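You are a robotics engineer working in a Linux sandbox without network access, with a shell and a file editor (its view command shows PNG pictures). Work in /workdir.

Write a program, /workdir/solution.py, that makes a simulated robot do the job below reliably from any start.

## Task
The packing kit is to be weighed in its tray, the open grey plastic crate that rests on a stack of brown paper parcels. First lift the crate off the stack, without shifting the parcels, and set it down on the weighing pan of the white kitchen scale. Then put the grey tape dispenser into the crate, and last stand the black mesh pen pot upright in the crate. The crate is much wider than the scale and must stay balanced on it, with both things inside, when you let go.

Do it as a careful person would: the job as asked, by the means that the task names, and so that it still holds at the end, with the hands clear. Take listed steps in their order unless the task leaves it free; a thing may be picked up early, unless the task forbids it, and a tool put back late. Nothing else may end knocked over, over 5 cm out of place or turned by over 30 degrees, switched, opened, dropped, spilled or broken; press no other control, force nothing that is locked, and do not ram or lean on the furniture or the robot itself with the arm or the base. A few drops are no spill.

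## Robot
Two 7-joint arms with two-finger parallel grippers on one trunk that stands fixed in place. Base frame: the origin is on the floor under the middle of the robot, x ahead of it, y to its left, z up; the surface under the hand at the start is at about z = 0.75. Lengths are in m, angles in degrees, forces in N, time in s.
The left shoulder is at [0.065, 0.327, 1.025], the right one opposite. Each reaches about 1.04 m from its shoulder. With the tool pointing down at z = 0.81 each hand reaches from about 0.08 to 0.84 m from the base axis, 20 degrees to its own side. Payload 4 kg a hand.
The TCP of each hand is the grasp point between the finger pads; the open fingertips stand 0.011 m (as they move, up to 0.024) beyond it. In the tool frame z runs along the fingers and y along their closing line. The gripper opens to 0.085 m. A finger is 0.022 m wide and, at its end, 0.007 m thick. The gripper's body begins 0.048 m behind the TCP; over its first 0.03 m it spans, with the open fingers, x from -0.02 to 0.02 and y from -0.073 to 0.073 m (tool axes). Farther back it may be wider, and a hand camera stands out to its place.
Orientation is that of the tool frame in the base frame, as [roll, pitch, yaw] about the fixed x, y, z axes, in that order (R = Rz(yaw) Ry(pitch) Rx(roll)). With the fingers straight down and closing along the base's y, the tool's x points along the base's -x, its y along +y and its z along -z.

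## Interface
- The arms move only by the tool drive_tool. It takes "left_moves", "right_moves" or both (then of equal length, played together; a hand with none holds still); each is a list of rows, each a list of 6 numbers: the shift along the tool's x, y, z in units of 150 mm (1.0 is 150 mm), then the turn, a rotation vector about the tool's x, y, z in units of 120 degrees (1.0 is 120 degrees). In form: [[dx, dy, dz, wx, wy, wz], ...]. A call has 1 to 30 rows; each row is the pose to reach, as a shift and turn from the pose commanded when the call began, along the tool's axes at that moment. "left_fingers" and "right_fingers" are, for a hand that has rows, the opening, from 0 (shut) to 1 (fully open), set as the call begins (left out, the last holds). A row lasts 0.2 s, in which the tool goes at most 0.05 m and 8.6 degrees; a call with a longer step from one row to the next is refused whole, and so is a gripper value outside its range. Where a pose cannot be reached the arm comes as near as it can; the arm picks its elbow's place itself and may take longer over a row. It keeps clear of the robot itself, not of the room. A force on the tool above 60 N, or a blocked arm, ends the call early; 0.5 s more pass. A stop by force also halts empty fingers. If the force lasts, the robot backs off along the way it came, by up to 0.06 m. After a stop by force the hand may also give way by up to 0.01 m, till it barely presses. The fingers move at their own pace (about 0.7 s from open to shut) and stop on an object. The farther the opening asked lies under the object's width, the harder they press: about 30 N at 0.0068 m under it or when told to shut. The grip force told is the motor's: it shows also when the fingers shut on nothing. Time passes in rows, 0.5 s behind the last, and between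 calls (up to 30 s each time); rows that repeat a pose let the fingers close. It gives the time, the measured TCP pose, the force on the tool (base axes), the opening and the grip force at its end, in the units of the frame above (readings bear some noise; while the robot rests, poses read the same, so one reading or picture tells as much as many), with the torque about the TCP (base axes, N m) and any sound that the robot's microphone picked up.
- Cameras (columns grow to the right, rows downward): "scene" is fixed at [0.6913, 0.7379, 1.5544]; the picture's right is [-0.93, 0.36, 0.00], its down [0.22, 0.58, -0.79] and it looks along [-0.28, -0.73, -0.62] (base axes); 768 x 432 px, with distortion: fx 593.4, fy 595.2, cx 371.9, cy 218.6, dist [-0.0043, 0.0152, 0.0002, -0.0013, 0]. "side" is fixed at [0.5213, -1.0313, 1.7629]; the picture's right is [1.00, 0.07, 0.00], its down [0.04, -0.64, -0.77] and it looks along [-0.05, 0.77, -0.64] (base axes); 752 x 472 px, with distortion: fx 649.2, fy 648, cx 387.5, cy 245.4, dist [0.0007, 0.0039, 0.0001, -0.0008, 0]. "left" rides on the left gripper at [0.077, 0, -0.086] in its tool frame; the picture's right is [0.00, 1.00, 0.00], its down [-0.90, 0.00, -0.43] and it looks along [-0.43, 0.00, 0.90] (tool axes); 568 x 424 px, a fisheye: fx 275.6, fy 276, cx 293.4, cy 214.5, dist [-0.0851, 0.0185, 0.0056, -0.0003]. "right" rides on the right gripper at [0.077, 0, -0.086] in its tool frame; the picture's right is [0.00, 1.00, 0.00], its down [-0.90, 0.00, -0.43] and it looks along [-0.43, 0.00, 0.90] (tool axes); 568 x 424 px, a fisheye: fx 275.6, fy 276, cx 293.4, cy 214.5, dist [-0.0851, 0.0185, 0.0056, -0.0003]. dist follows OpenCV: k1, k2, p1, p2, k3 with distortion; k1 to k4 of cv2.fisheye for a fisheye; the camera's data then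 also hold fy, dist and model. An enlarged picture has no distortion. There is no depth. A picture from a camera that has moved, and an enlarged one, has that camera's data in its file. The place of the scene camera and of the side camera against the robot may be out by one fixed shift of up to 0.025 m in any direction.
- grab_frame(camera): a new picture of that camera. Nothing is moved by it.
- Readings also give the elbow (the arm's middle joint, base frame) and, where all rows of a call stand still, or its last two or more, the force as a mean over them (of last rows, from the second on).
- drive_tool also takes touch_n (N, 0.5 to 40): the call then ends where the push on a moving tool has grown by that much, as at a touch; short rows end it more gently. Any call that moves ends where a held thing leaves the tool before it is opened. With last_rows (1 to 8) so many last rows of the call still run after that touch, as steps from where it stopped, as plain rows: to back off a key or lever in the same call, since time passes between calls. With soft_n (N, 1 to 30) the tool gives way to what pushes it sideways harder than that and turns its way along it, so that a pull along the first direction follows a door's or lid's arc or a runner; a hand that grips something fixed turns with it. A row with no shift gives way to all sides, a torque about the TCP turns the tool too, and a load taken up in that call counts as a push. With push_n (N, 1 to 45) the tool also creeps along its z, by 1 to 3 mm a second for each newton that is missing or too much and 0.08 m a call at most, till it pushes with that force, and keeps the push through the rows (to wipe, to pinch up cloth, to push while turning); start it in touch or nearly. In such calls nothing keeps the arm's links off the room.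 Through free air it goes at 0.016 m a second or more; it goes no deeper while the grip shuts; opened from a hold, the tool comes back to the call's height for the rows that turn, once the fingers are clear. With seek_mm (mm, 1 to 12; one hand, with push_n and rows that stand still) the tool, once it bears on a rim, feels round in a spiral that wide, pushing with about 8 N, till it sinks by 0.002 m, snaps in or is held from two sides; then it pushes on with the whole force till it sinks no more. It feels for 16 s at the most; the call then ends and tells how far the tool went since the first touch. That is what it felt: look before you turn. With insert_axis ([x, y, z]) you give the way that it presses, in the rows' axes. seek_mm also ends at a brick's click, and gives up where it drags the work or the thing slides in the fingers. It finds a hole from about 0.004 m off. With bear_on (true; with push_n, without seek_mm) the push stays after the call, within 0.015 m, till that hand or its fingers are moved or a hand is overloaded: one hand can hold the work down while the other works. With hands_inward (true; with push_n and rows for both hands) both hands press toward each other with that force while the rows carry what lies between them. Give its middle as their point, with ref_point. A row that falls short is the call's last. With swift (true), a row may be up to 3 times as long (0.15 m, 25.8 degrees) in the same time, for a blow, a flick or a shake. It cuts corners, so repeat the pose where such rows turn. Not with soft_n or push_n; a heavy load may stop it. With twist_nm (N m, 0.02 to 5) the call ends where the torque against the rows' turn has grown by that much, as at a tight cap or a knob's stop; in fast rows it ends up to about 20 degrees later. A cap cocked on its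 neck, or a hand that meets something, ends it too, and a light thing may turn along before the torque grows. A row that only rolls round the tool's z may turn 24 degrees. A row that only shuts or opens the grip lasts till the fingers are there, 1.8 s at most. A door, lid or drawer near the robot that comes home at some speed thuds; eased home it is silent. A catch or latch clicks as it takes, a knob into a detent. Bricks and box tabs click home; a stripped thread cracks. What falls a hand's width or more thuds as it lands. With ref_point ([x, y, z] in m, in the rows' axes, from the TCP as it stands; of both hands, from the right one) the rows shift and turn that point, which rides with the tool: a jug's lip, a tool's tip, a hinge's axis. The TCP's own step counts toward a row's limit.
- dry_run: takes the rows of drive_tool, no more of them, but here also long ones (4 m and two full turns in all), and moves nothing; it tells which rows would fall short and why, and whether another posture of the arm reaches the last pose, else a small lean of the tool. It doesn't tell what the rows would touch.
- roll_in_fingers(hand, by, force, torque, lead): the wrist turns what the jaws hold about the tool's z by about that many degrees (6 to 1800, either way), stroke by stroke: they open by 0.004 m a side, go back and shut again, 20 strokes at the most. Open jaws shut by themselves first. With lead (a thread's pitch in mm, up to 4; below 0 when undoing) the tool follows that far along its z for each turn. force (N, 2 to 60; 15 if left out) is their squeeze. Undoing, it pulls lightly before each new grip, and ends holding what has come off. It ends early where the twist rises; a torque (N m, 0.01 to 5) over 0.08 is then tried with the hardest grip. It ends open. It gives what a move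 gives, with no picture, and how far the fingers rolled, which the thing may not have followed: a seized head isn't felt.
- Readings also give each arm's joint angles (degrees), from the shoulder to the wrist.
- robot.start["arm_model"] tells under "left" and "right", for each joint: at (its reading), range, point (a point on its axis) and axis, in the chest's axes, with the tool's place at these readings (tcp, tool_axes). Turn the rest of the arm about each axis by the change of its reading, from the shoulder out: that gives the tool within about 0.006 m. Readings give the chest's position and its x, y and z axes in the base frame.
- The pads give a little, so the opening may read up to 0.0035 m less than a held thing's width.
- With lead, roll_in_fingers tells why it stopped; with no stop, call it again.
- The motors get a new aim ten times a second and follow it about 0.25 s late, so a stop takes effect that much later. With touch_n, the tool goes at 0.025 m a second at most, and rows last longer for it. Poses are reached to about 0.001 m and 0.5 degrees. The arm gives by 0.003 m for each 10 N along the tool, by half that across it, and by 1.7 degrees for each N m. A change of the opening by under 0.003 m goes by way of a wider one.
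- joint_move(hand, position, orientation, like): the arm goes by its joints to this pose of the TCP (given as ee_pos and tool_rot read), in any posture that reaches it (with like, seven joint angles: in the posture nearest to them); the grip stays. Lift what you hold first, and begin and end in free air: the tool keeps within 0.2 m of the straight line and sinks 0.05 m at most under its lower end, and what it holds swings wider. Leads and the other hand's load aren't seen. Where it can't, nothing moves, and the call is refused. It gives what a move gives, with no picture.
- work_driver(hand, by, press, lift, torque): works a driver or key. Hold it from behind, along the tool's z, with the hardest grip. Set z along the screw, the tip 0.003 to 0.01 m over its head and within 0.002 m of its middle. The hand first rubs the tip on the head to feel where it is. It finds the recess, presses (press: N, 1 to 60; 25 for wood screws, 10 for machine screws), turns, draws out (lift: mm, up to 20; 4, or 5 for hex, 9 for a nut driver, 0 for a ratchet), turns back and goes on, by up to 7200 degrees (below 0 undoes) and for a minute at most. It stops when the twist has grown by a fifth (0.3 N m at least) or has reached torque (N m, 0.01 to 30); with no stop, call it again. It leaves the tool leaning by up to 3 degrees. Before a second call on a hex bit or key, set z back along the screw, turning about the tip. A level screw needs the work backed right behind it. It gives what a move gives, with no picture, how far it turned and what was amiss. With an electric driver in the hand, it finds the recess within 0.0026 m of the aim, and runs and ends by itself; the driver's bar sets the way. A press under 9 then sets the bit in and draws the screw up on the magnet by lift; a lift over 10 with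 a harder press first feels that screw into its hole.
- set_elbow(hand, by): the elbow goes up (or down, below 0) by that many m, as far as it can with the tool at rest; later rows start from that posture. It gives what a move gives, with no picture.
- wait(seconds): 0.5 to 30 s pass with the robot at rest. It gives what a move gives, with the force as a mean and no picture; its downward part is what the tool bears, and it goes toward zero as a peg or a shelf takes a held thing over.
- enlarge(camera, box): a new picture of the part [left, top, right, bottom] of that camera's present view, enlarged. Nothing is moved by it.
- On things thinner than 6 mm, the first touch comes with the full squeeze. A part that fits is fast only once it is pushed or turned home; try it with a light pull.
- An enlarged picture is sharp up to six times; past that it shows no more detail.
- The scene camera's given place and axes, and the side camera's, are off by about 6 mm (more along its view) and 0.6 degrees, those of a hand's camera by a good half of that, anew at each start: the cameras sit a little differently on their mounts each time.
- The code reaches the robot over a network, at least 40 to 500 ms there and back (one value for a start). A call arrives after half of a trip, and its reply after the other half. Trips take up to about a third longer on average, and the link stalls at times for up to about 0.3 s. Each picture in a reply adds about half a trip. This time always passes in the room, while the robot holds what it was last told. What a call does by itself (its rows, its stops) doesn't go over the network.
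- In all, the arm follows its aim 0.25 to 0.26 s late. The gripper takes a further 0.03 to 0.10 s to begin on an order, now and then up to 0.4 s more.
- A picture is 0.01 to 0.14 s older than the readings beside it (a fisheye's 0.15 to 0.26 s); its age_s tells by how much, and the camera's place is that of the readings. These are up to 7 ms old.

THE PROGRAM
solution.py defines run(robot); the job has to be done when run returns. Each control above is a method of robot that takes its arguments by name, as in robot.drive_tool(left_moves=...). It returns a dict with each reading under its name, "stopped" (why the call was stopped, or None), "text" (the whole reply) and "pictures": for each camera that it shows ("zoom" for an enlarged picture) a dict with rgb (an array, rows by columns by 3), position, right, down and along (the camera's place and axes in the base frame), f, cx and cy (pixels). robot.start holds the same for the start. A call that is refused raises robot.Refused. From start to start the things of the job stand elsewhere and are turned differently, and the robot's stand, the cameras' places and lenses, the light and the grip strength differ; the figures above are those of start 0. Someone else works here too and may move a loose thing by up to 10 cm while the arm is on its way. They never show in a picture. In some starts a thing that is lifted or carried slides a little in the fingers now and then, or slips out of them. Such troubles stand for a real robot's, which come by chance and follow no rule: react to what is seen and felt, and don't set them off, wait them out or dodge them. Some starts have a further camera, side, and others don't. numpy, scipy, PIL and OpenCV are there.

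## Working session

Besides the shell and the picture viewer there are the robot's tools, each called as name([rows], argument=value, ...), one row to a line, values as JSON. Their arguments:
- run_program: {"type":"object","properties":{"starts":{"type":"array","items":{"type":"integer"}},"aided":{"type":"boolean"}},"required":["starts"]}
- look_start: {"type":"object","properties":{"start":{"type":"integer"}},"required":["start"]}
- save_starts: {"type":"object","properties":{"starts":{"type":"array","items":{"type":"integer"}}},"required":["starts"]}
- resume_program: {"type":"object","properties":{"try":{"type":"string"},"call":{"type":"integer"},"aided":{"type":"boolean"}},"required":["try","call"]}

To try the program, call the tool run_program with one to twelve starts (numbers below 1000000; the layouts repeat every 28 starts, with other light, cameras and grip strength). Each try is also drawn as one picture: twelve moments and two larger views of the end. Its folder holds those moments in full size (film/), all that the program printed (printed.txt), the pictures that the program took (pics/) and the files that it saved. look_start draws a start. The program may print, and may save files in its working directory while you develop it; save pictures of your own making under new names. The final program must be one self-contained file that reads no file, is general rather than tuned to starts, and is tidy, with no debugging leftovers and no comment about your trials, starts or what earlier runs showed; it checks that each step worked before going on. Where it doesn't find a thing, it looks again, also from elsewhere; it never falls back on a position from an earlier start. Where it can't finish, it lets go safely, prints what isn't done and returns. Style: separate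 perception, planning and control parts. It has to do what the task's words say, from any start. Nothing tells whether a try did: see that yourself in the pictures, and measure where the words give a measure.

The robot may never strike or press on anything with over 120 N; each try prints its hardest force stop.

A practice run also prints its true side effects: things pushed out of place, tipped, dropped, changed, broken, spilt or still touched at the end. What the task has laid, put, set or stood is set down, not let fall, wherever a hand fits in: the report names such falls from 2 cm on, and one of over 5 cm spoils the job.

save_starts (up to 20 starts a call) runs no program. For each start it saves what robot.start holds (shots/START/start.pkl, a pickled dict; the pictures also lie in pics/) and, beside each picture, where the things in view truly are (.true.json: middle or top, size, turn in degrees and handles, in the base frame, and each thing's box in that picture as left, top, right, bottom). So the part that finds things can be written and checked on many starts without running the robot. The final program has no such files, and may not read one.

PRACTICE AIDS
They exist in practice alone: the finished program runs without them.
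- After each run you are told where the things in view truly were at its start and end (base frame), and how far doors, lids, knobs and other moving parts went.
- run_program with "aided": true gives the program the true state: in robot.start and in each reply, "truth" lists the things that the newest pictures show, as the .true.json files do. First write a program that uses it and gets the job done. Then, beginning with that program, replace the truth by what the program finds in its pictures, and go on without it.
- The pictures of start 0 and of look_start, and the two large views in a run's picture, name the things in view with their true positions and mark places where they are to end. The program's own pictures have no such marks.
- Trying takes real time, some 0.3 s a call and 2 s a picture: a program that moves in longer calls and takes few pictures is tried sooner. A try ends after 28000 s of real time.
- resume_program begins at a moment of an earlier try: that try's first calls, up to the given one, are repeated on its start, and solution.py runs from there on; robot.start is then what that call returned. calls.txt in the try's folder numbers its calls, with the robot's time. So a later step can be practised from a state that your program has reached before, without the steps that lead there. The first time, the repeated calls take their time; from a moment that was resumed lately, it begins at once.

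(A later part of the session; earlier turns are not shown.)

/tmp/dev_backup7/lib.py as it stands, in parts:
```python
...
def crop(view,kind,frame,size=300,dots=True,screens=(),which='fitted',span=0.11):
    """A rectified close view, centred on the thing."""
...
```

resume_program(try="039_start168", call=174, aided=true)

```text
start 168: the program ran to its end; ended at 401 s after 3 calls; force stops 0; side effects: none; picture: runs/040_start168/film.png
truly, at the start (base frame, m): delivery crate middle [0.41, 0.25, 0.92], turned -90.0 degrees; kitchen scale pan top [0.458, -0.15, 0.768], turned -90.0 degrees; tape dispenser middle [0.324, -0.349, 0.786], turned 23.0 degrees; crate top [0.41, 0.25, 0.872], turned -90.0 degrees; pen pot middle [0.771, 0.115, 0.799], turned -28.0 degrees; wrapped pack of box blanks middle [0.41, 0.25, 0.832], turned -90.0 degrees; wrapped pack of box blanks middle [0.41, 0.25, 0.777], turned -90.0 degrees; kitchen scale tare button middle [0.354, -0.205, 0.769], slid to -0.0 (shut 0.0, open 0.002); kitchen scale middle [0.44, -0.15, 0.759], turned -90.0 degrees
truly, at the end (base frame, m): delivery crate middle [0.511, -0.149, 0.828], turned -80.0 degrees; kitchen scale pan top [0.458, -0.15, 0.768], turned -90.0 degrees; tape dispenser middle [0.373, -0.51, 0.786], turned 15.0 degrees; crate top [0.511, -0.149, 0.78], turned -80.0 degrees; pen pot middle [0.771, 0.115, 0.799], turned -28.0 degrees; kitchen scale tare button middle [0.354, -0.205, 0.769], slid to -0.0 (shut 0.0, open 0.002); kitchen scale middle [0.44, -0.15, 0.759], turned -90.0 degrees; order card middle [0.55, -0.4, 0.75], turned -88.0 degrees; rubber stamp middle [0.7, -0.37, 0.789], turned -90.0 degrees; ink pad middle [0.549, -0.555, 0.757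], turned -90.0 degrees; round sticker middle [0.696, -0.447, 0.751], turned -90.0 degrees; ink pad lid middle [0.621, -0.555, 0.752], turned to 180.0 degrees (shut 0.0, open 180.0); round sticker middle [0.696, -0.485, 0.751], turned -90.0 degrees; round sticker middle [0.734, -0.447, 0.751], turned -90.0 degrees; backing card of the stickers middle [0.715, -0.485, 0.75], turned -90.0 degrees; round sticker middle [0.696, -0.523, 0.751], turned -90.0 degrees
truly, parts that move: kitchen scale tare button slides from 0 (shut) to 2 (open) mm: -0 at the start, -0 to -0 on the way, -0 at the end; desk fan vanes turns from 0 (shut) to 180 (open) degrees: -0 at the start, -0 to -0 on the way, -0 at the end; desk fan speed dial turns from 0 (shut) to 120 (open) degrees: 0 at the start, 0 to 0 on the way, 0 at the end; top green box blank tuck flap turns from 90 (shut) to 0 (open) degrees: -0.1 at the start, -0.1 to -0.1 on the way, -0.1 at the end; green box blank tuck flap turns from 90 (shut) to 0 (open) degrees: 0 at the start, 0 to 0 on the way, 0 at the end; ink pad lid turns from 0 (shut) to 180 (open) degrees: 180 at the start, 180 to 180 on the way, 180 at the end; green box blank tuck flap turns from 90 (shut) to 0 (open) degrees: 0 at the start, 0 to 0 on the way, 0 at the end; green box blank tuck flap turns from 90 (shut) to 0 (open) degrees: 0 at the start, 0 to 0 on the way, 0 at the end
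1]}
right {'name': 'delivery crate', 'centre': [0.511, -0.149, 0.828], 'size': [0.36, 0.3, 0.12], 'yaw': -80.0, 'tilt': 0, 'foot_top_z': [0.768, 0.888], 'handles': [[0.481, 0.024, 0.873], [0.541, -0.321, 0.873]]}
right {'name': 'kitchen scale pan', 'top': [0.458, -0.15, 0.768], 'size': [0.146, 0.14], 'yaw': -90.0}
right {'name': 'tape dispenser', 'centre': [0.373, -0.51, 0.786], 'size': [0.15, 0.058, 0.072], 'yaw': 15.0, 'tilt': 0, 'foot_top_z': [0.75, 0.822]}
right {'name': 'crate', 'top': [0.511, -0.149, 0.78], 'size': [0.322, 0.262], 'yaw': -80.0}
right {'name': 'pen pot', 'centre': [0.771, 0.115, 0.799], 'size': [0.08, 0.08, 0.098], 'yaw': -28.0, 'tilt': 0, 'foot_top_z': [0.75, 0.848]}
right {'name': 'kitchen scale tare button', 'centre': [0.354, -0.205, 0.769], 'handles': [[0.354, -0.205, 0.771]], 'moves': 'slides', 'axis': [0.0, 0.0, -1.0], 'now': -0.0, 'shut_open': [0.0, 0.002]}
right {'name': 'kitchen scale', 'centre': [0.44, -0.15, 0.759], 'size': [0.17, 0.22, 0.018], 'yaw': -90.0, 'tilt': 0, 'foot_top_z': [0.75, 0.768]}
right {'name': 'order card', 'centre': [0.55, -0.4, 0.75], 'size': [0.127, 0.076, 0.001], 'yaw': -88.0, 'tilt': 0, 'foot_top_z': [0.75, 0.751]}
right {'name': 'rubber stamp', 'centre': [0.7, -0.37, 0.789], 'size': [0.062, 0.032, 0.078], 'yaw': -90.0, 'tilt': 0, 'foot_top_z': [0.75, 0.828], 'handles': [[0.7, -0.37, 0.811]]}
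right {'name': 'ink pad', 'centre': [0.549, -0.555, 0.757], 'size': [0.11, 0.072, 0.014], 'yaw': -90.0, 'tilt': 0, 'foot_top_z': [0.75, 0.764]}
right {'name': 'round sticker', 'centre': [0.696, -0.447, 0.751], 'size': [0.032, 0.03, 0.001], 'yaw': -90.0, 'tilt': 0, 'foot_top_z': [0.751, 0.751]}
right {'name': 'ink pad lid', 'centre': [0.621, -0.555, 0.752], 'handles': [[0.657, -0.555, 0.755]], 'moves': 'turns', 'axis': [0.0, 1.0, 0.0], 'pivot': [0.585, -0.555, 0.759], 'now': 180.0, 'shut_open': [0.0, 180.0]}
right {'name': 'round sticker', 'centre': [0.696, -0.485, 0.751], 'size': [0.032, 0.03, 0.001], 'yaw': -90.0, 'tilt': 0, 'foot_top_z': [0.751, 0.751]}
right {'name': 'round sticker', 'centre': [0.734, -0.447, 0.751], 'size': [0.032, 0.03, 0.001], 'yaw': -90.0, 'tilt': 0, 'foot_top_z': [0.751, 0.751]}
right {'name': 'backing card of the stickers', 'centre': [0.715, -0.485, 0.75], 'size': [0.12, 0.08, 0.001], 'yaw': -90.0, 'tilt': 0, 'foot_top_z': [0.75, 0.751]}
right {'name': 'round sticker', 'centre': [0.696, -0.523, 0.751], 'size': [0.032, 0.03, 0.001], 'yaw': -90.0, 'tilt': 0, 'foot_top_z': [0.751, 0.751]}
```

```bash
cd /workdir; cp /tmp/final_v4.py solution.py; head -c 2500 runs/040_start168/printed.txt; ls runs/040_start168/pics; sed -n 170,180p runs/040_start168/calls.txt
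```

```text
time_s: 401.1
left_ee_pos: [0.3609, 0.5935, 1.1521]
left_tool_rot: [178.3, 0.8, -134.9]
left_contact_force: [0.1, -0.3, 1.0]
left_mean force: [-0.1, 0.08, 0.31]
left_ft_torque: [0.02, -0.02, 0.03]
left_width: 0.0309
left_grip_force: 0.0
left_joint angles: [-82.5, 21.9, -66.5, 72.7, 22.1, 97.7, 155.5]
left_elbow: [0.0715, 0.4821, 1.418]
right_ee_pos: [0.4345, -0.3028, 0.9277]
right_tool_rot: [180.0, -0.1, 53.8]
right_contact_force: [0.4, 0.8, -0.1]
right_mean force: [-0.19, 0.31, 0.15]
right_ft_torque: [0.03, -0.03, 0.02]
right_width: 0.0001
right_grip_force: 30.0
right_joint angles: [-19.9, 20.3, -31.0, 109.1, 12.7, 54.0, 36.8]
right_elbow: [0.1922, -0.3835, 1.4219]
right joints allow a turn about the tool's z of: [300.0, -200.0]
chest position: [0.0, -0.0, 1.0249]
chest axes: [[1.0, 0.0, 0.0], [0.0, 1.0, 0.0], [0.0, 0.0, 1.0]]
side {'name': 'delivery crate', 'centre': [0.511, -0.149, 0.828], 'size': [0.36, 0.3, 0.12], 'yaw': -80.0, 'tilt': 0, 'foot_top_z': [0.768, 0.888], 'handles': [[0.481, 0.024, 0.873], [0.541, -0.321, 0.873]]}
side {'name': 'kitchen scale pan', 'top': [0.458, -0.15, 0.768], 'size': [0.146, 0.14], 'yaw': -90.0}
side {'name': 'tape dispenser', 'centre': [0.373, -0.51, 0.786], 'size': [0.15, 0.058, 0.072], 'yaw': 15.0, 'tilt': 0, 'foot_top_z': [0.75, 0.822]}
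side {'name': 'crate', 'top': [0.511, -0.149, 0.78], 'size': [0.322, 0.262], 'yaw': -80.0}
side {'name': 'pen pot', 'centre': [0.771, 0.115, 0.799], 'size': [0.08, 0.08, 0.098], 'yaw': -28.0, 'tilt': 0, 'foot_top_z': [0.75, 0.848]}
side {'name': 'kitchen scale tare button', 'centre': [0.354, -0.205, 0.769], 'handles': [[0.354, -0.205, 0.771]], 'moves': 'slides', 'axis': [0.0, 0.0, -1.0], 'now': -0.0, 'shut_open': [0.0, 0.002]}
side {'name': 'kitchen scale', 'centre': [0.44, -0.15, 0.759], 'size': [0.17, 0.22, 0.018], 'yaw': -90.0, 'tilt': 0, 'foot_top_z': [0.75, 0.768]}
side {'name': 'order card', 'centre': [0.55, -0.4, 0.75], 'size': [0.127, 0.076, 0.001], 'yaw': -88.0, 'tilt': 0, 'foot_top_z': [0.75, 0.751]}
side {'name': 'rubber stamp', 'centre': [0.7, -0.37, 0.789], 'size': [0.062, 0.032, 0.078], 'yaw': -90.0, 'tilt': 0, 'foot_top_z': [0.75, 0.828], 'handles': [[0.7, -0.37, 0.811]]}
side {'name': 'ink pad', 'centre': [0.549, -0.555, 0.757], 'size': [0.11, 0.072, 0.014], 'yaw': -90.0, 'tilt': 0, 'foot_top_z': [0.75, 0.764]}
side {'name': 'round sticker', 'centre': [0.696, -0.447, 0.751], 'size': [0.032, 0.03, 0.001], 'yaw': -90.0, 'tilt': 0, 'foot_top_z': [0.751, 0.751]}
side {'na212_side.json
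212_side.png
213_scene.json
213_scene.png
214_right.json
214_right.png
170 391.5 s grab_frame
171 393.6 s drive_tool
172 396.1 s drive_tool
173 398.7 s drive_tool
174 401.1 s drive_tool
175 401.1 s grab_frame
176 401.3 s grab_frame
177 401.4 s grab_frame
```

```bash
cd /workdir; python3 -c "
from PIL import Image
im=Image.open('runs/039_start168/film/09_404s.png'); print(im.size)
a=im.crop((200,40,340,200)).resize((840,960),Image.LANCZOS); a.save('dev/s1.png')
ims=[Image.open(f'runs/039_start168/pics/{n}_right.png').convert('RGB') for n in (200,203,218,222)]
w,h=ims[0].size
s=Image.new('RGB',(2*w,2*h))
for i,m in enumerate(ims): s.paste(m,((i%2)*w,(i//2)*h))
s.save('dev/s2.png')
"
```

```text
(640, 400)
```

View /workdir/dev/s1.png

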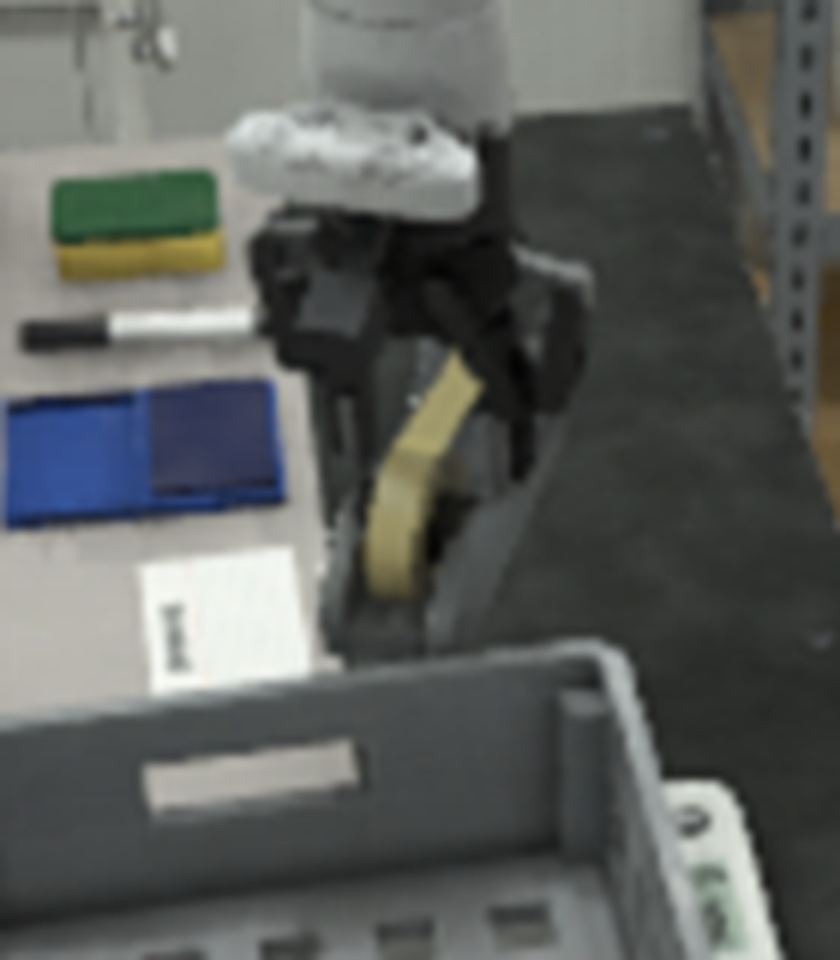

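View /workdir/dev/s2.png

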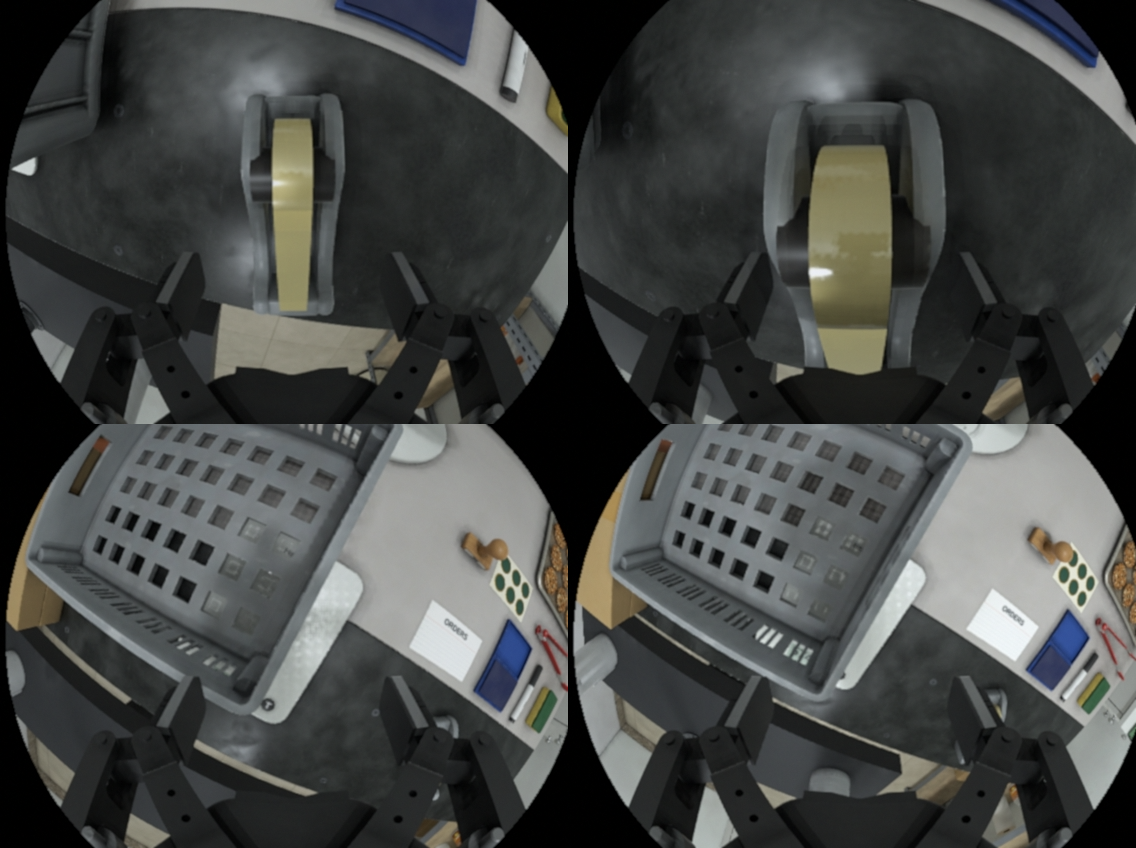

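```bash
cd /workdir
wc -l dev/p*.py; grep -n "^def \|^class \|^    def " dev/p2_vision.py
```

```text
   247 dev/p1_common.py
   889 dev/p2_vision.py
   465 dev/p3_planning.py
   367 dev/p4_control.py
   271 dev/p5_job.py
  2239 total
21:class View:
26:    def __init__(self, hand, picture, tool, opening):
35:    def _usable_pixels(self, opening):
55:    def eye(self):
58:    def project(self, points, frame=None):
68:    def shows(self, pixels):
73:    def sees(self, points, screens):
81:    def _colours(self, blur):
86:    def read(self, pixels, blur=SHARP):
90:    def from_above(self, xs, ys, z):
96:    def mesh_at(self, grid, screens):
106:class Closeup:
112:    def __init__(self, view, picture):
123:    def mesh_at(self, grid):
130:class Shape:
138:    def __init__(self, span, yaw_step, reach, bar, least, foreign=(0.0, 0.0, 0.0), mottle=np.inf):
146:    def line(self, start, end, inward, colour, spacing, facing=NO_FACE, averted=NO_FACE, bulge=0.0, use=BOTH):
153:    def chain(self, corners, inward, colour, spacing, **details):
157:    def loop(self, corners, colour, spacing, **details):
162:    def circle(self, middle, radius, colour, count, **details):
167:    def finish(self):
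176:    def silhouette(self, eye):
183:    def exposed(self, eye):
188:    def visible(self, view, frame, screens):
192:    def coat_fits(self, view, frame, screens):
202:def rounded_rectangle(size, radius, z):
211:def crate_shape():
228:def stack_shape():
241:def scale_shape():
248:def dispenser_shape():
273:def lying_dispenser_shape():
296:def pot_shape():
315:def fan_shape():
326:class MeshModel:
335:    def __init__(self, views, middle, screens):
351:    def pose_of(state):
356:    def _crossings(self, frame):
364:    def judge(self, frame):
382:    def fit(self, state):
391:    def sightings(self, support, count):
411:def shape_of(kind, frame):
415:class Ballot:
420:    def __init__(self, view, shape, middle, radius, screens):
429:    def _layer(self, level):
435:    def _votes(self, level, rows, columns, levels, colour):
444:    def _tally(self, attitude):
458:    def winners(self, attitudes, count):
469:class Matches:
478:    def errors(self, frame, camera=None):
482:def match_edges(view, shape, frame, reach, screens):
510:def solve(errors_of, weights, spread, softness):
524:class Sighting:
532:    def merit(self):
536:def fit(view, kind, frame, screens, freedom=RESTING, slack=0.008):
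554:def best_of(sightings, expected=False):
556:    def convincing(sighting):
564:def support_height(things, point):
576:def usual_heights(kind):
580:def levelled(kind, frame):
585:def supports_near(things, about, radius):
590:def level_attitudes(kind, posture, others, about, radius):
600:def tilted_attitudes(about):
607:def stood_on(support, by_mesh, view, screens):
617:def mesh_sightings(view, others, about, radius):
629:def tilted_sightings(view, ballot, about, screens):
631:    def fitted(start):
640:def sightings_near(view, kind, things, about, radius, fallen=False):
656:def rests(kind, frame, others):
662:def recognise(view, kind, things, about, radius, fallen=False):
666:def track(view, kind, things, held=False):
679:def is_still_there(view, kind, things):
688:def right_way_round(views, things):
695:class Eyes:
698:    def __init__(self, robot, body, scene):
705:    def _keep(self, hand, picture):
711:    def look(self, hand):
718:    def calibrate(self, things):
736:    def _adjusted(self, things, sightings):
753:class Scene:
759:    def __init__(self):
767:    def solids(self, without=()):
774:    def is_lying(self, kind):
777:    def lose(self, kind):
781:    def spot(self, kind, views):
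799:    def size_up_pot(self, views):
811:    def shows(self, view, kind):
817:    def confirm(self, view, kind):
836:    def glance(self, view, kinds):
843:class BareTable:
848:    def __init__(self, views, things, kind, anchor):
864:    def _plain(self, view, screens):
874:    def points(self, room):
878:    def _cells(self, points):
882:    def room_at(self, points):
885:    def gap(self, points):
```

```bash
cd /workdir; cat dev/p1_common.py; cat dev/hook.py; cat dev/sab.sh
```

```text
"""Weigh the packing kit: crate onto the scale, then dispenser and pen pot into the crate.

Parts: dimensions and geometry, perception, planning, control, and the job itself.
A pose is a 4 x 4 matrix in the base frame. A thing's own frame has its origin in the
middle of its underside, z up.
"""
from collections import Counter, deque
from contextlib import suppress
from dataclasses import dataclass, replace
from functools import lru_cache
from itertools import islice, product

import cv2
import numpy as np
from scipy.optimize import minimize
from scipy.spatial.transform import Rotation

# ======================================================================================
# Dimensions (m) and geometry
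# ======================================================================================

HANDS = ("left", "right")
OTHER = {"left": "right", "right": "left"}
LOOSE = ("dispenser", "pot")
TABLE_Z = 0.75
FULL_OPENING = 0.085
CAMERA_PLACE = np.array([0.077, 0.0, -0.086])       # in the tool frame

CRATE_SIZE = np.array([0.30, 0.36, 0.12])           # the handles are in the walls at +y and -y
CRATE_WALL = 0.010
CRATE_FLOOR = 0.012
HOLES_PITCH = np.array([0.048, 0.0429, 0.0])        # of the grid of holes in its floor
HOLES_OFFSET = -0.003                               # of that grid's middle, along x
STACK_SIZE = np.array([0.28, 0.40, 0.11])
SCALE_SIZE = np.array([0.22, 0.17, 0.018])          # the display and the button are at -x
PAN_MIDDLE = np.array([0.018, 0.0, 0.018])
PAN_SIZE = np.array([0.14, 0.146])
BUTTON_MIDDLE = np.array([-0.086, -0.055, 0.021])
BUTTON_RADIUS = 0.009
DISPENSER_SIZE = np.array([0.15, 0.058, 0.072])     # the roll is at +x
POT_RADIUS = 0.04
POT_HEIGHT = 0.098
POT_BAND = 0.0085                                   # of plain metal, round its mouth and its foot
FAN_FOOT_RADIUS = 0.106
LEVEL_WITHIN = 4.0                                  # degrees

X, Y, Z = np.eye(3)


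class Setback(Exception):
    """Something went otherwise than planned, so the job has to look again."""


def pose(position=(0.0, 0.0, 0.0), rotation=None):
    result = np.eye(4)
    result[:3, 3] = position
    if rotation is not None:
        result[:3, :3] = rotation
    return result


def turn(axis, degrees):
    """The pose that turns about an axis through the origin."""
    return pose(rotation=Rotation.from_rotvec(np.radians(degrees) * np.asarray(axis)).as_matrix())


def level_pose(x, y, z, yaw=0.0):
    return pose((x, y, z)) @ turn(Z, yaw)


def shifted(frame, offset):
    return pose(offset) @ frame


def over(frame, height):
    return shifted(frame, (height - frame[2, 3]) * Z)


def nudged(frame, change):
    """The frame shifted and turned about its own origin by a 6-vector in base axes (m, rad)."""
    return pose(frame[:3, 3] + change[:3], Rotation.from_rotvec(change[3:]).as_matrix() @ frame[:3, :3])


def place(frame, points):
    """Points given in a frame (or in each of a stack of frames), in the base frame."""
    turned = np.asarray(points, float) @ np.swapaxes(frame[..., :3, :3], -1, -2)
    return turned + (frame[:3, 3] if frame.ndim == 2 else frame[..., None, :3, 3])


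def local(frame, points):
    return (np.asarray(points, float) - frame[:3, 3]) @ frame[:3, :3]


def yaw_of(frame):
    return np.degrees(np.arctan2(frame[1, 0], frame[0, 0]))


def tilt_of(frame):
    return np.degrees(np.arccos(np.clip(frame[2, 2], -1.0, 1.0)))


def distance(a, b):
    return float(np.linalg.norm(a[:3, 3] - b[:3, 3]))


def angle_between(a, b):
    return float(np.degrees(Rotation.from_matrix(a[:3, :3].T @ b[:3, :3]).magnitude()))


def wrap(degrees):
    return (degrees + 180.0) % 360.0 - 180.0


def unit(vectors):
    vectors = np.asarray(vectors, float)
    return vectors / (np.linalg.norm(vectors, axis=-1, keepdims=True) + 1e-12)


@dataclass
class Solid:
    """A box, or a cylinder along its own z, given by its middle's pose and its half sizes."""
    frame: np.ndarray
    half: np.ndarray
    round: bool = False

    def gap(self, points):
        """The signed distance of points from the surface."""
        inner = np.abs(local(self.frame, points))
        if self.round:
            beyond = np.stack([np.hypot(inner[..., 0], inner[..., 1]) - self.half[0],
                               inner[..., 2] - self.half[2]], axis=-1)
        else:
            beyond = inner - self.half
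        return np.linalg.norm(np.maximum(beyond, 0.0), axis=-1) + np.minimum(beyond.max(axis=-1), 0.0)

    def hides(self, points, eye):
        """Whether the bounding box lies between the eye and each point."""
        start = local(self.frame, eye)
        ray = local(self.frame, points) - start
        ray = np.where(np.abs(ray) < 1e-9, 1e-9, ray)
        first, second = (-self.half - start) / ray, (self.half - start) / ray
        enter, leave = np.minimum(first, second).max(axis=-1), np.maximum(first, second).min(axis=-1)
        return (enter < leave) & (leave > 0.0) & (enter < 1.0 - 0.004 / np.linalg.norm(ray, axis=-1))


def block(frame, size, offset=(0.0, 0.0, 0.0), round=False):
    """A solid whose underside's middle lies at an offset in the frame."""
    half = np.asarray(size, float) / 2
    return Solid(frame @ pose(np.asarray(offset) + half[2] * Z), half, round)


TABLE = block(pose((0.0, 0.0, TABLE_Z - 1.0)), (4.0, 4.0, 1.0))
CLUTTER = block(pose((0.0, 0.0, TABLE_Z)), (4.0, 4.0, 0.10))    # where small unknown things may stand


def solids_of(kind, frame):
    """The room that a thing takes up."""
    if kind == "crate":
        depth, length, height = CRATE_SIZE
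        return ([block(frame, (depth, length, CRATE_FLOOR))]
                + [block(frame, (CRATE_WALL, length, height), side * (depth - CRATE_WALL) / 2 * X) for side in (-1, 1)]
                + [block(frame, (depth, CRATE_WALL, height), side * (length - CRATE_WALL) / 2 * Y) for side in (-1, 1)])
    if kind == "pot":
        return [block(frame, (2 * POT_RADIUS, 2 * POT_RADIUS, POT_HEIGHT), round=True)]
    if kind == "fan":
        head = frame @ pose((0.0, 0.0, 0.265)) @ turn(Y, 90)
        return [block(frame, (2 * FAN_FOOT_RADIUS, 2 * FAN_FOOT_RADIUS, 0.02), round=True),
                block(frame, (0.16, 0.07, 0.06)),
                block(frame, (0.07, 0.07, 0.25), round=True),
                block(head, (0.27, 0.27, 0.10), -0.08 * Z, round=True),
                block(head, (0.12, 0.12, 0.12), round=True)]
    return [block(frame, {"stack": STACK_SIZE, "scale": SCALE_SIZE, "dispenser": DISPENSER_SIZE}[kind])]


def obstacles(things, without=()):
    return [solid for kind, frame in things.items() if kind not in without for solid in solids_of(kind, frame)]


def outline_of(kind):
    """Points round a thing in its own frame, as balls (x, y, z, radius) of no size."""
    if kind == "pot":
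        angles = np.radians(np.arange(0, 360, 22.5))
        ring, heights = POT_RADIUS * np.stack([np.cos(angles), np.sin(angles)], axis=1), (0.0, POT_HEIGHT)
    else:
        size, count = (CRATE_SIZE, 40) if kind == "crate" else (DISPENSER_SIZE, 6)
        corners = np.array([(1, 1), (-1, 1), (-1, -1), (1, -1)]) * size[:2] / 2
        ring = np.linspace(corners, np.roll(corners, -1, axis=0), count, endpoint=False).reshape(-1, 2)
        heights = (0.0, size[2])
    return np.array([(x, y, z, 0.0) for x, y in ring for z in heights])


OUTLINES = {kind: outline_of(kind) for kind in ("crate", *LOOSE)}


def middles_of(kind, frames):
    return place(frames, OUTLINES[kind][:, :3]).mean(axis=-2)


def is_lying(frame):
    return tilt_of(frame) > 45.0


def is_upright(frame):
    return tilt_of(frame) < 10.0


def rolled(degrees):
    """The dispenser rolled about its length, touching the plane z = 0."""
    height = np.abs([np.sin(np.radians(degrees)), np.cos(np.radians(degrees))]) @ DISPENSER_SIZE[1:] / 2
    return pose(height * Z) @ turn(X, degrees) @ pose(-DISPENSER_SIZE * Z / 2)


def postures(kind):
    """The ways in which a thing can rest on the plane z = 0: upright first, then on its sides."""
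    if kind == "pot":
        return [np.eye(4), pose((-POT_HEIGHT / 2, 0.0, POT_RADIUS)) @ turn(Y, 90)]
    if kind == "dispenser":
        return [rolled(degrees) for degrees in (0, 90, -90)]
    return [np.eye(4)]


def displacement(kind, before, after):
    """How far the farthest part of a thing has gone; the pot's turning about its own axis doesn't count."""
    points = [(0.0, 0.0, 0.0), POT_HEIGHT * Z] if kind == "pot" else [(0.07, 0.0, 0.0), (-0.07, 0.0, 0.05)]
    return float(np.linalg.norm(place(before, points) - place(after, points), axis=1).max())


def hand_solid(tool):
    """The room that a whole hand takes up."""
    return block(tool, (0.2, 0.2, 0.4), (0.01, 0.0, -0.375), round=True)


def hand_balls(opening):
    """Balls (x, y, z, radius) in the tool frame that cover a hand, its camera and its wrist."""
    tip = 0.024 - 0.013 * (opening / FULL_OPENING) ** 2
    balls = [(0.080, 0.0, -0.095, 0.026), (0.050, 0.0, -0.125, 0.025), (0.060, 0.0, -0.185, 0.035),
             (-0.045, 0.0, -0.140, 0.025), (0.0, 0.0, -0.080, 0.030)]
    balls += [(0.0, 0.0, z, 0.047) for z in (-0.12, -0.17, -0.22, -0.27, -0.32)]
    for side in (-1, 1):
        pad = side * (opening / 2 + 0.004)
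        balls += [(x, pad, tip - back, 0.004) for x in (-0.007, 0.007) for back in (0.004, 0.019, 0.034)]
        balls += [(0.0, pad + side * 0.008, tip - 0.040, 0.012),
                  (0.0, side * (0.020 + 0.38 * opening), tip - 0.062, 0.019),
                  (0.0, side * (0.042 + 0.12 * opening), -0.075, 0.021)]
    return np.array(balls)




# ---- development only ----
import pickle as _pickle, time as _time, traceback as _tb
_state = {'n': 0, 't': 0.0, 'depth': 0, 'truth': {}}
def _log(*a):
    with open('log.txt', 'a') as f: print(f"[{_state['n']:3d} {_state['t']:6.1f}]" + ' ' * _state['depth'], *a, file=f)
def _fmt(x):
    if isinstance(x, np.ndarray) and x.shape == (4, 4): return f"({x[0,3]:.4f},{x[1,3]:.4f},{x[2,3]:.4f} y{yaw_of(x):.1f} t{tilt_of(x):.1f})"
    if isinstance(x, Sighting): return f"<{x.kind} {_fmt(x.frame)} {x.score:.2f}/{x.seen:.2f}>"
    if isinstance(x, View): return f"<view {x.hand} {getattr(x,'call','')}>"
    if isinstance(x, (float, np.floating)): return f"{x:.4f}"
    if isinstance(x, (str, bool, int, np.bool_)) or x is None: return str(x)
    if isinstance(x, Arm): return x.hand
    if isinstance(x, Hold): return x.kind + ('-girth' if x is BY_THE_GIRTH else '')
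    return '.'
def _trace(owner, name):
    f = getattr(owner, name) if owner else globals()[name]
    def g(*a, **k):
        args = ' '.join(s for s in map(_fmt, a) if s != '.')
        quiet = name in ('track', 'recognise', 'can_follow', 'plan_berth', 'is_in_the_way', 'spot', 'confirm', 'weigh', 'is_still_there', 'right_way_round')
        if not quiet: _log(name, args)
        if name == 'calibrate': _state['cal'] = 1
        _state['depth'] += 1; t = _time.process_time()
        try: r = f(*a, **k)
        except Exception as e:
            _state['depth'] -= 1; _log(name, args if quiet else '', 'RAISED', repr(e)); raise
        _state['depth'] -= 1; t = _time.process_time() - t
        if quiet and not (name == 'can_follow' and r) and not (name == 'track' and _state.get('cal')): _log(name, args, '->', _fmt(r), f"{t:.1f}s" if t > 1 else '')
        if name in ('survey', 'inspect'): _log('THINGS', {k: _fmt(v) for k, v in a[0].things.items()})
        if name == 'calibrate': _state['cal'] = 0; _log('MOUNTS', {h: (np.round(m[:3,3]*1000,1).tolist(), np.round(Rotation.from_matrix(m[:3,:3]).as_rotvec(degrees=True),2).tolist()) for h, m in a[0].mounts.items()})
        if name == 'look': r.call = _state['n']
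        return r
    if owner: setattr(owner, name, g)
    else: globals()[name] = g
for _c, _ns in ((Job, 'find survey inspect look_into_crate move_crate carry_crate set_aside pack transfer withdraw'), (Scene, 'spot confirm'), (Pilot, 'rest look_at'),
                (Porter, 'take grip retake_crate bring_crate bring_thing lower set_down let_go'), (Body, 'change_posture weigh')):
    for _n in _ns.split(): _trace(_c, _n)
for _n in 'track recognise plan_berth is_in_the_way is_still_there right_way_round'.split(): _trace(None, _n)
_trace(Body, 'can_follow'); _trace(Eyes, 'calibrate'); _trace(Eyes, 'look')
class _Recorder:
    def __init__(s, robot):
        s._r = robot; s.Refused = robot.Refused; s.start = robot.start; s._f = open('record.pkl', 'wb'); s._put('start', {}, robot.start)
    def _put(s, name, args, rep):
        if isinstance(rep, dict):
            _state['t'] = rep.get('time_s', _state['t'])
            if rep.get('stopped') or 'heard' in rep['text']: _log('!', (rep.get('stopped') or '')[:90], [l for l in rep['text'].splitlines() if 'heard' in l])
            if name == 'dry_run' and 'fall short' in rep['text']: _log('!', rep['text'][:300].replace('\n', ' '))
            for t in rep.get('truth') or []:
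                if t['name'] in ('delivery crate', 'tape dispenser', 'pen pot', 'kitchen scale pan'):
                    v = (t.get('centre') or t.get('top'), t.get('yaw'), t.get('tilt'))
                    if _state['truth'].get(t['name']) != v and name in ('start', 'grab_frame'): _log('   TRUE', t['name'], *v); _state['truth'][t['name']] = v
            if rep.get('pictures'):
                rep = dict(rep); rep['pictures'] = {k: dict(v, rgb=cv2.imencode('.png', v['rgb'])[1]) for k, v in rep['pictures'].items() if name in ('grab_frame', 'enlarge') or (name == 'start' and k in HANDS)}
        _pickle.dump((name, args, rep), s._f); s._f.flush()
    def __getattr__(s, name):
        def call(**a):
            _state['n'] += 1
            try: rep = getattr(s._r, name)(**a)
            except s.Refused as e:
                s._put(name, a, 'REFUSED ' + str(e)); _log('! REFUSED', e); raise
            s._put(name, a, rep); return rep
        return call
_run = run
def run(robot):
    try: _run(_Recorder(robot))
    except Exception:
        _log(_tb.format_exc()); print(_tb.format_exc()[-700:])
#!/bin/bash
# usage: sab.sh "dict(pot=2,dispenser=1,crate=0,seed=0)"
cd /workdir/dev; ./build.sh dev >/dev/null; sed "s/__DROPS__/$1/" sab.py >> ../solution.py; sed -i 's/looks=14/looks=5/' ../solution.py; python3 -c "import ast;ast.parse(open('/workdir/solution.py').read())"; echo built
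```

```bash
cd /workdir; sed -n 1,105p dev/p2_vision.py; sed -n 128,200p dev/p2_vision.py; sed -n 248,272p dev/p2_vision.py
```

```text
# ======================================================================================
# Perception: pictures, shape models, search and fit
# ======================================================================================

# Pictures are read as log brightness, yellowness and redness. Which grows toward an edge's inner side:
BRIGHTER, DARKER, YELLOWER, EITHER = (1.0, 0.0, 0.0), (-1.0, 0.0, 0.0), (0.0, 2.0, 0.0), (0.0, 0.0, 0.0)
NO_FACE = np.zeros(3)

# What a piece of a shape serves for. One of its coat is no edge: it lies where the thing is grey or black.
# A crowded one has other edges close by, so it has little say till a fit is nearly right.
SEARCH, FIT, BOTH, COAT, CROWDED = 1, 2, 3, 4, 8

# How far a fit may shift (m) and turn (rad) a thing on a known surface, any other thing, and a camera.
RESTING = np.array([0.01, 0.01, 0.0, 0.0, 0.0, 0.1])
ANYHOW = np.array([0.01, 0.01, 0.005, 0.05, 0.05, 0.1])
MOUNT_ERROR = np.array([0.004, 0.004, 0.004, 0.005, 0.005, 0.005])

CRATE_FALLS_WITHIN = 0.08   # m from where it was held


class View:
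    """One picture with its camera's model."""

    SHARP, SOFT = 0.7, 1.1      # pixels of blur

    def __init__(self, hand, picture, tool, opening):
        self.hand, self.picture, self.tool = hand, picture, tool
        axes = Rotation.from_matrix(np.array([picture["right"], picture["down"], picture["along"]]).T)
        self.stated = pose(picture["position"], axes.as_matrix())
        self.frame, self.doubt = self.stated, MOUNT_ERROR
        self.height, self.width = picture["rgb"].shape[:2]
        self.usable = self._usable_pixels(opening)
        self.closeups = []

    def _usable_pixels(self, opening):
        """All but the black corners of a fisheye and the hand's own parts."""
        mask = np.ones((self.height, self.width), np.uint8)
        dark = (cv2.blur(self.picture["rgb"].max(axis=2), (5, 5)) < 8).astype(np.uint8)
        labels = cv2.connectedComponents(dark)[1]
        corners = [label for label in labels[[0, 0, -1, -1], [0, -1, 0, -1]] if label]
        mask[np.isin(labels, corners)] = 0
        balls = hand_balls(opening)
        corners = np.array([(x, y, z) for x in (-1, 1) for y in (-1, 1) for z in (-1, 1)]) * 0.8
        for side in (-1, 1):
            chain = balls[side * balls[:, 1] > 0]
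            for group in (chain[:7], chain[6:8], chain[7:]):
                points = (group[:, None, :3] + group[:, None, 3:] * corners).reshape(-1, 3)
                outline = cv2.convexHull(self.project(place(self.tool, points)).astype(np.int32))
                cv2.fillConvexPoly(mask, outline, 0)
        palm = self.project(place(self.tool, [(0.0, 0.0, -0.045)]))[0]
        mask[int(palm[1]):] = 0
        return cv2.erode(mask, np.ones((15, 15), np.uint8))

    @property
    def eye(self):
        return self.frame[:3, 3]

    def project(self, points, frame=None):
        """Pixel coordinates of points; far outside the picture for those that the lens can't see."""
        picture = self.picture
        inner = local(self.frame if frame is None else frame, points)
        x, y, z = inner[..., 0], inner[..., 1], inner[..., 2]
        radius = np.hypot(x, y) + 1e-9
        angle = np.minimum(np.arctan2(radius, z), 1.6)
        gain = angle * np.polyval([*picture["dist"][::-1], 1.0], angle ** 2) / radius
        return np.stack([picture["f"] * gain * x + picture["cx"], picture["fy"] * gain * y + picture["cy"]], axis=-1)

    def shows(self, pixels):
        columns, rows = np.moveaxis(np.round(pixels).astype(int), -1, 0)
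        inside = (columns > 1) & (columns < self.width - 2) & (rows > 1) & (rows < self.height - 2)
        return inside & (self.usable[rows * inside, columns * inside] > 0)

    def sees(self, points, screens):
        """Which points are in the picture and behind none of the screens."""
        visible = self.shows(self.project(points))
        for screen in screens:
            visible &= ~screen.hides(points, self.eye)
        return visible

    @lru_cache(4)
    def _colours(self, blur):
        red, green, blue = cv2.split(np.log(self.picture["rgb"].astype(np.float32) + 15.0))
        colours = np.dstack([(red + green + blue) / 3, (red + green) / 2 - blue, red - green])
        return cv2.GaussianBlur(colours, (0, 0), blur)

    def read(self, pixels, blur=SHARP):
        return cv2.remap(self._colours(blur), pixels.astype(np.float32), None, cv2.INTER_LINEAR,
                         borderMode=cv2.BORDER_REPLICATE)

    def from_above(self, xs, ys, z):
        """The picture laid on the level plane at height z (rows along x), and where it is known."""
        grid = np.dstack(np.broadcast_arrays(xs[:, None], ys[None, :], z))
        pixels = self.project(grid)
        return self.read(pixels, self.SOFT), self.shows(pixels)

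    def mesh_at(self, grid, screens):
        """How much the view looks like mesh at a grid of points, from -1 to 1; zero where that isn't known."""
        mesh = np.zeros(grid.shape[:2], np.float32)
        untinted = np.clip((0.45 - self.read(self.project(grid), self.SOFT)[..., 1]) / 0.08, -1.0, 1.0)
        for closeup in sorted(self.closeups, key=lambda closeup: closeup.focal_length):
            values = np.minimum(closeup.mesh_at(local(self.frame, grid)), untinted)
            mesh = np.where(np.isnan(values), mesh, values)
        return mesh * self.sees(grid, screens)




class Shape:
    """Short pieces of a thing's edges in its own frame.

    Each has a direction, the way to the edge's inner side, the colour step expected there, and
    may be an edge only while one face looks toward the camera and another one looks away.
    A rounded edge is given by the axis and the radius of its bulge.
    """

    def __init__(self, span, yaw_step, reach, bar, least, foreign=(0.0, 0.0, 0.0), mottle=np.inf):
        self.span, self.yaw_step = span, yaw_step        # the degrees of yaw to search, and the step
        self.reach = reach                               # m to probe beside an edge
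        self.bar, self.least = bar, least                # the score and the share seen that count as found
        self.foreign = np.array(foreign)                 # how much a step in each channel speaks against it
        self.mottle = mottle                             # how much its coat's brightness may vary
        self.pieces = []

    def line(self, start, end, inward, colour, spacing, facing=NO_FACE, averted=NO_FACE, bulge=0.0, use=BOTH):
        start, end = np.asarray(start, float), np.asarray(end, float)
        count = max(1, round(np.linalg.norm(end - start) / spacing))
        for share in (np.arange(count) + 0.5) / count:
            self.pieces.append(np.concatenate([start + share * (end - start), unit(end - start), unit(inward),
                                               facing, averted, colour, [bulge, use]]))

    def chain(self, corners, inward, colour, spacing, **details):
        for start, end in zip(corners, corners[1:]):
            self.line(start, end, inward, colour, spacing, **details)

    def loop(self, corners, colour, spacing, **details):
        """The closed level outline through the corners, which run counter-clockwise."""
        for start, end in zip(corners, np.roll(corners, -1, axis=0)):
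            self.line(start, end, np.cross(Z, end - start), colour, spacing, **details)

    def circle(self, middle, radius, colour, count, **details):
        angles = np.arange(count) * 2 * np.pi / count
        rim = radius / np.cos(np.pi / count) * np.stack([np.cos(angles), np.sin(angles), 0 * angles], axis=1)
        self.loop(np.asarray(middle) + rim, colour, np.inf, **details)

    def finish(self):
        table = np.array(self.pieces)
        self.axes, self.along, self.inward, self.facing, self.averted = np.split(table[:, :15], 5, axis=1)
        self.colour, self.bulge = table[:, 15:18], table[:, 18:19]
        self.searched, self.fitted, self.coat, self.crowded = (table[:, 19].astype(int) & use > 0
                                                               for use in (SEARCH, FIT, COAT, CROWDED))
        self.points = self.axes - self.bulge * self.inward
        return self

    def silhouette(self, eye):
        """Where the pieces are for an eye at this point of the own frame, and the ways to their inner sides."""
        across = np.cross(self.along, eye - self.axes)
        inward = unit(across) * np.sign(np.sum(across * self.inward, axis=1, keepdims=True))
        nearness = np.minimum(self.bulge ** 2 / np.sum(across ** 2, axis=1, keepdims=True), 0.5)
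        return self.axes - self.bulge / np.sqrt(1.0 - nearness) * inward, inward

    def exposed(self, eye):
        """Which pieces are edges for an eye at this point of the own frame."""
        to_eye = eye - self.points
        return (np.sum(self.facing * to_eye, axis=1) >= 0) & (np.sum(self.averted * to_eye, axis=1) <= 0)

    def visible(self, view, frame, screens):
        """Which pieces the view shows with the thing at this pose."""
        return view.sees(place(frame, self.points), screens) & self.exposed(local(frame, view.eye))

    def coat_fits(self, view, frame, screens):
        """How well, from 0 to 1, the view shows the coat's colour with the thing at this pose."""
        points = self.points[self.coat & self.visible(view, frame, screens)]
        if not len(points):
            return float(not self.coat.any())
        brightness, *hues = view.read(view.project(place(frame, points))[None])[0].T
        plain = (np.hypot(*hues) < 0.32) & (np.abs(brightness - np.median(brightness)) < self.mottle)
        return min(1.25 * plain.mean(), 1.0)

def dispenser_shape():
    """Mainly the yellowish tape, from the cutter over the roll; then the dark spool and the grey body."""
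    shape = Shape(span=360, yaw_step=8, reach=0.004, bar=0.66, least=0.3, foreign=(0.0, 0.0, 3.0))
    cutter, hub, radius = np.array([-0.066, 0.0, 0.061]), np.array([0.023, 0.0, 0.042]), 0.0345
    roll = [hub + radius * np.array([np.cos(angle), 0.0, np.sin(angle)]) for angle in np.radians([100, 80, 60, 40, 20])]
    profile = np.array([(-0.068, 0.0, 0.056), (-0.058, 0.0, 0.047), (-0.045, 0.0, 0.032), (-0.030, 0.0, 0.030),
                        (0.0, 0.0, 0.036), (0.030, 0.0, 0.050), (0.050, 0.0, 0.042), (0.066, 0.0, 0.031)])
    for side in (Y, -Y):
        band, beside_roll = 0.010 * side, 0.4 * cutter + 0.6 * roll[0]
        shape.line(cutter + band, beside_roll + band, -side, YELLOWER, 0.006)
        shape.line(beside_roll + band, roll[0] + band, -side, YELLOWER, 0.006, averted=side - 0.2 * Z)
        for start, end in zip(roll, roll[1:]):
            shape.line(start + band, end + band, -side, YELLOWER, 0.006, facing=unit(start + end - 2 * hub),
                       averted=side - 0.1 * Z)
        shape.chain(profile + 0.026 * side, -side - Z, EITHER, 0.012, averted=side - 0.1 * Z, bulge=0.003, use=FIT)
        spool_end = np.array([0.025, 0.0, 0.050]) + 0.023 * side
        shape.line(spool_end - 0.011 * X, spool_end + 0.011 * X, -side, DARKER, 0.004, facing=0.5 * Z - side,
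                   averted=-side - 0.5 * Z)
        foot = 0.028 * side + 0.003 * Z
        shape.line(foot - 0.065 * X, foot + 0.065 * X, Z - side, EITHER, 0.015, facing=side - 0.1 * Z, use=FIT)
    shape.line(cutter - 0.008 * Y, cutter + 0.008 * Y, X, YELLOWER, 0.003)
    shape.line(hub - 0.008 * Y, hub + 0.008 * Y, -X - 0.3 * Z, YELLOWER, 0.003, bulge=radius)
    return shape.finish()
```

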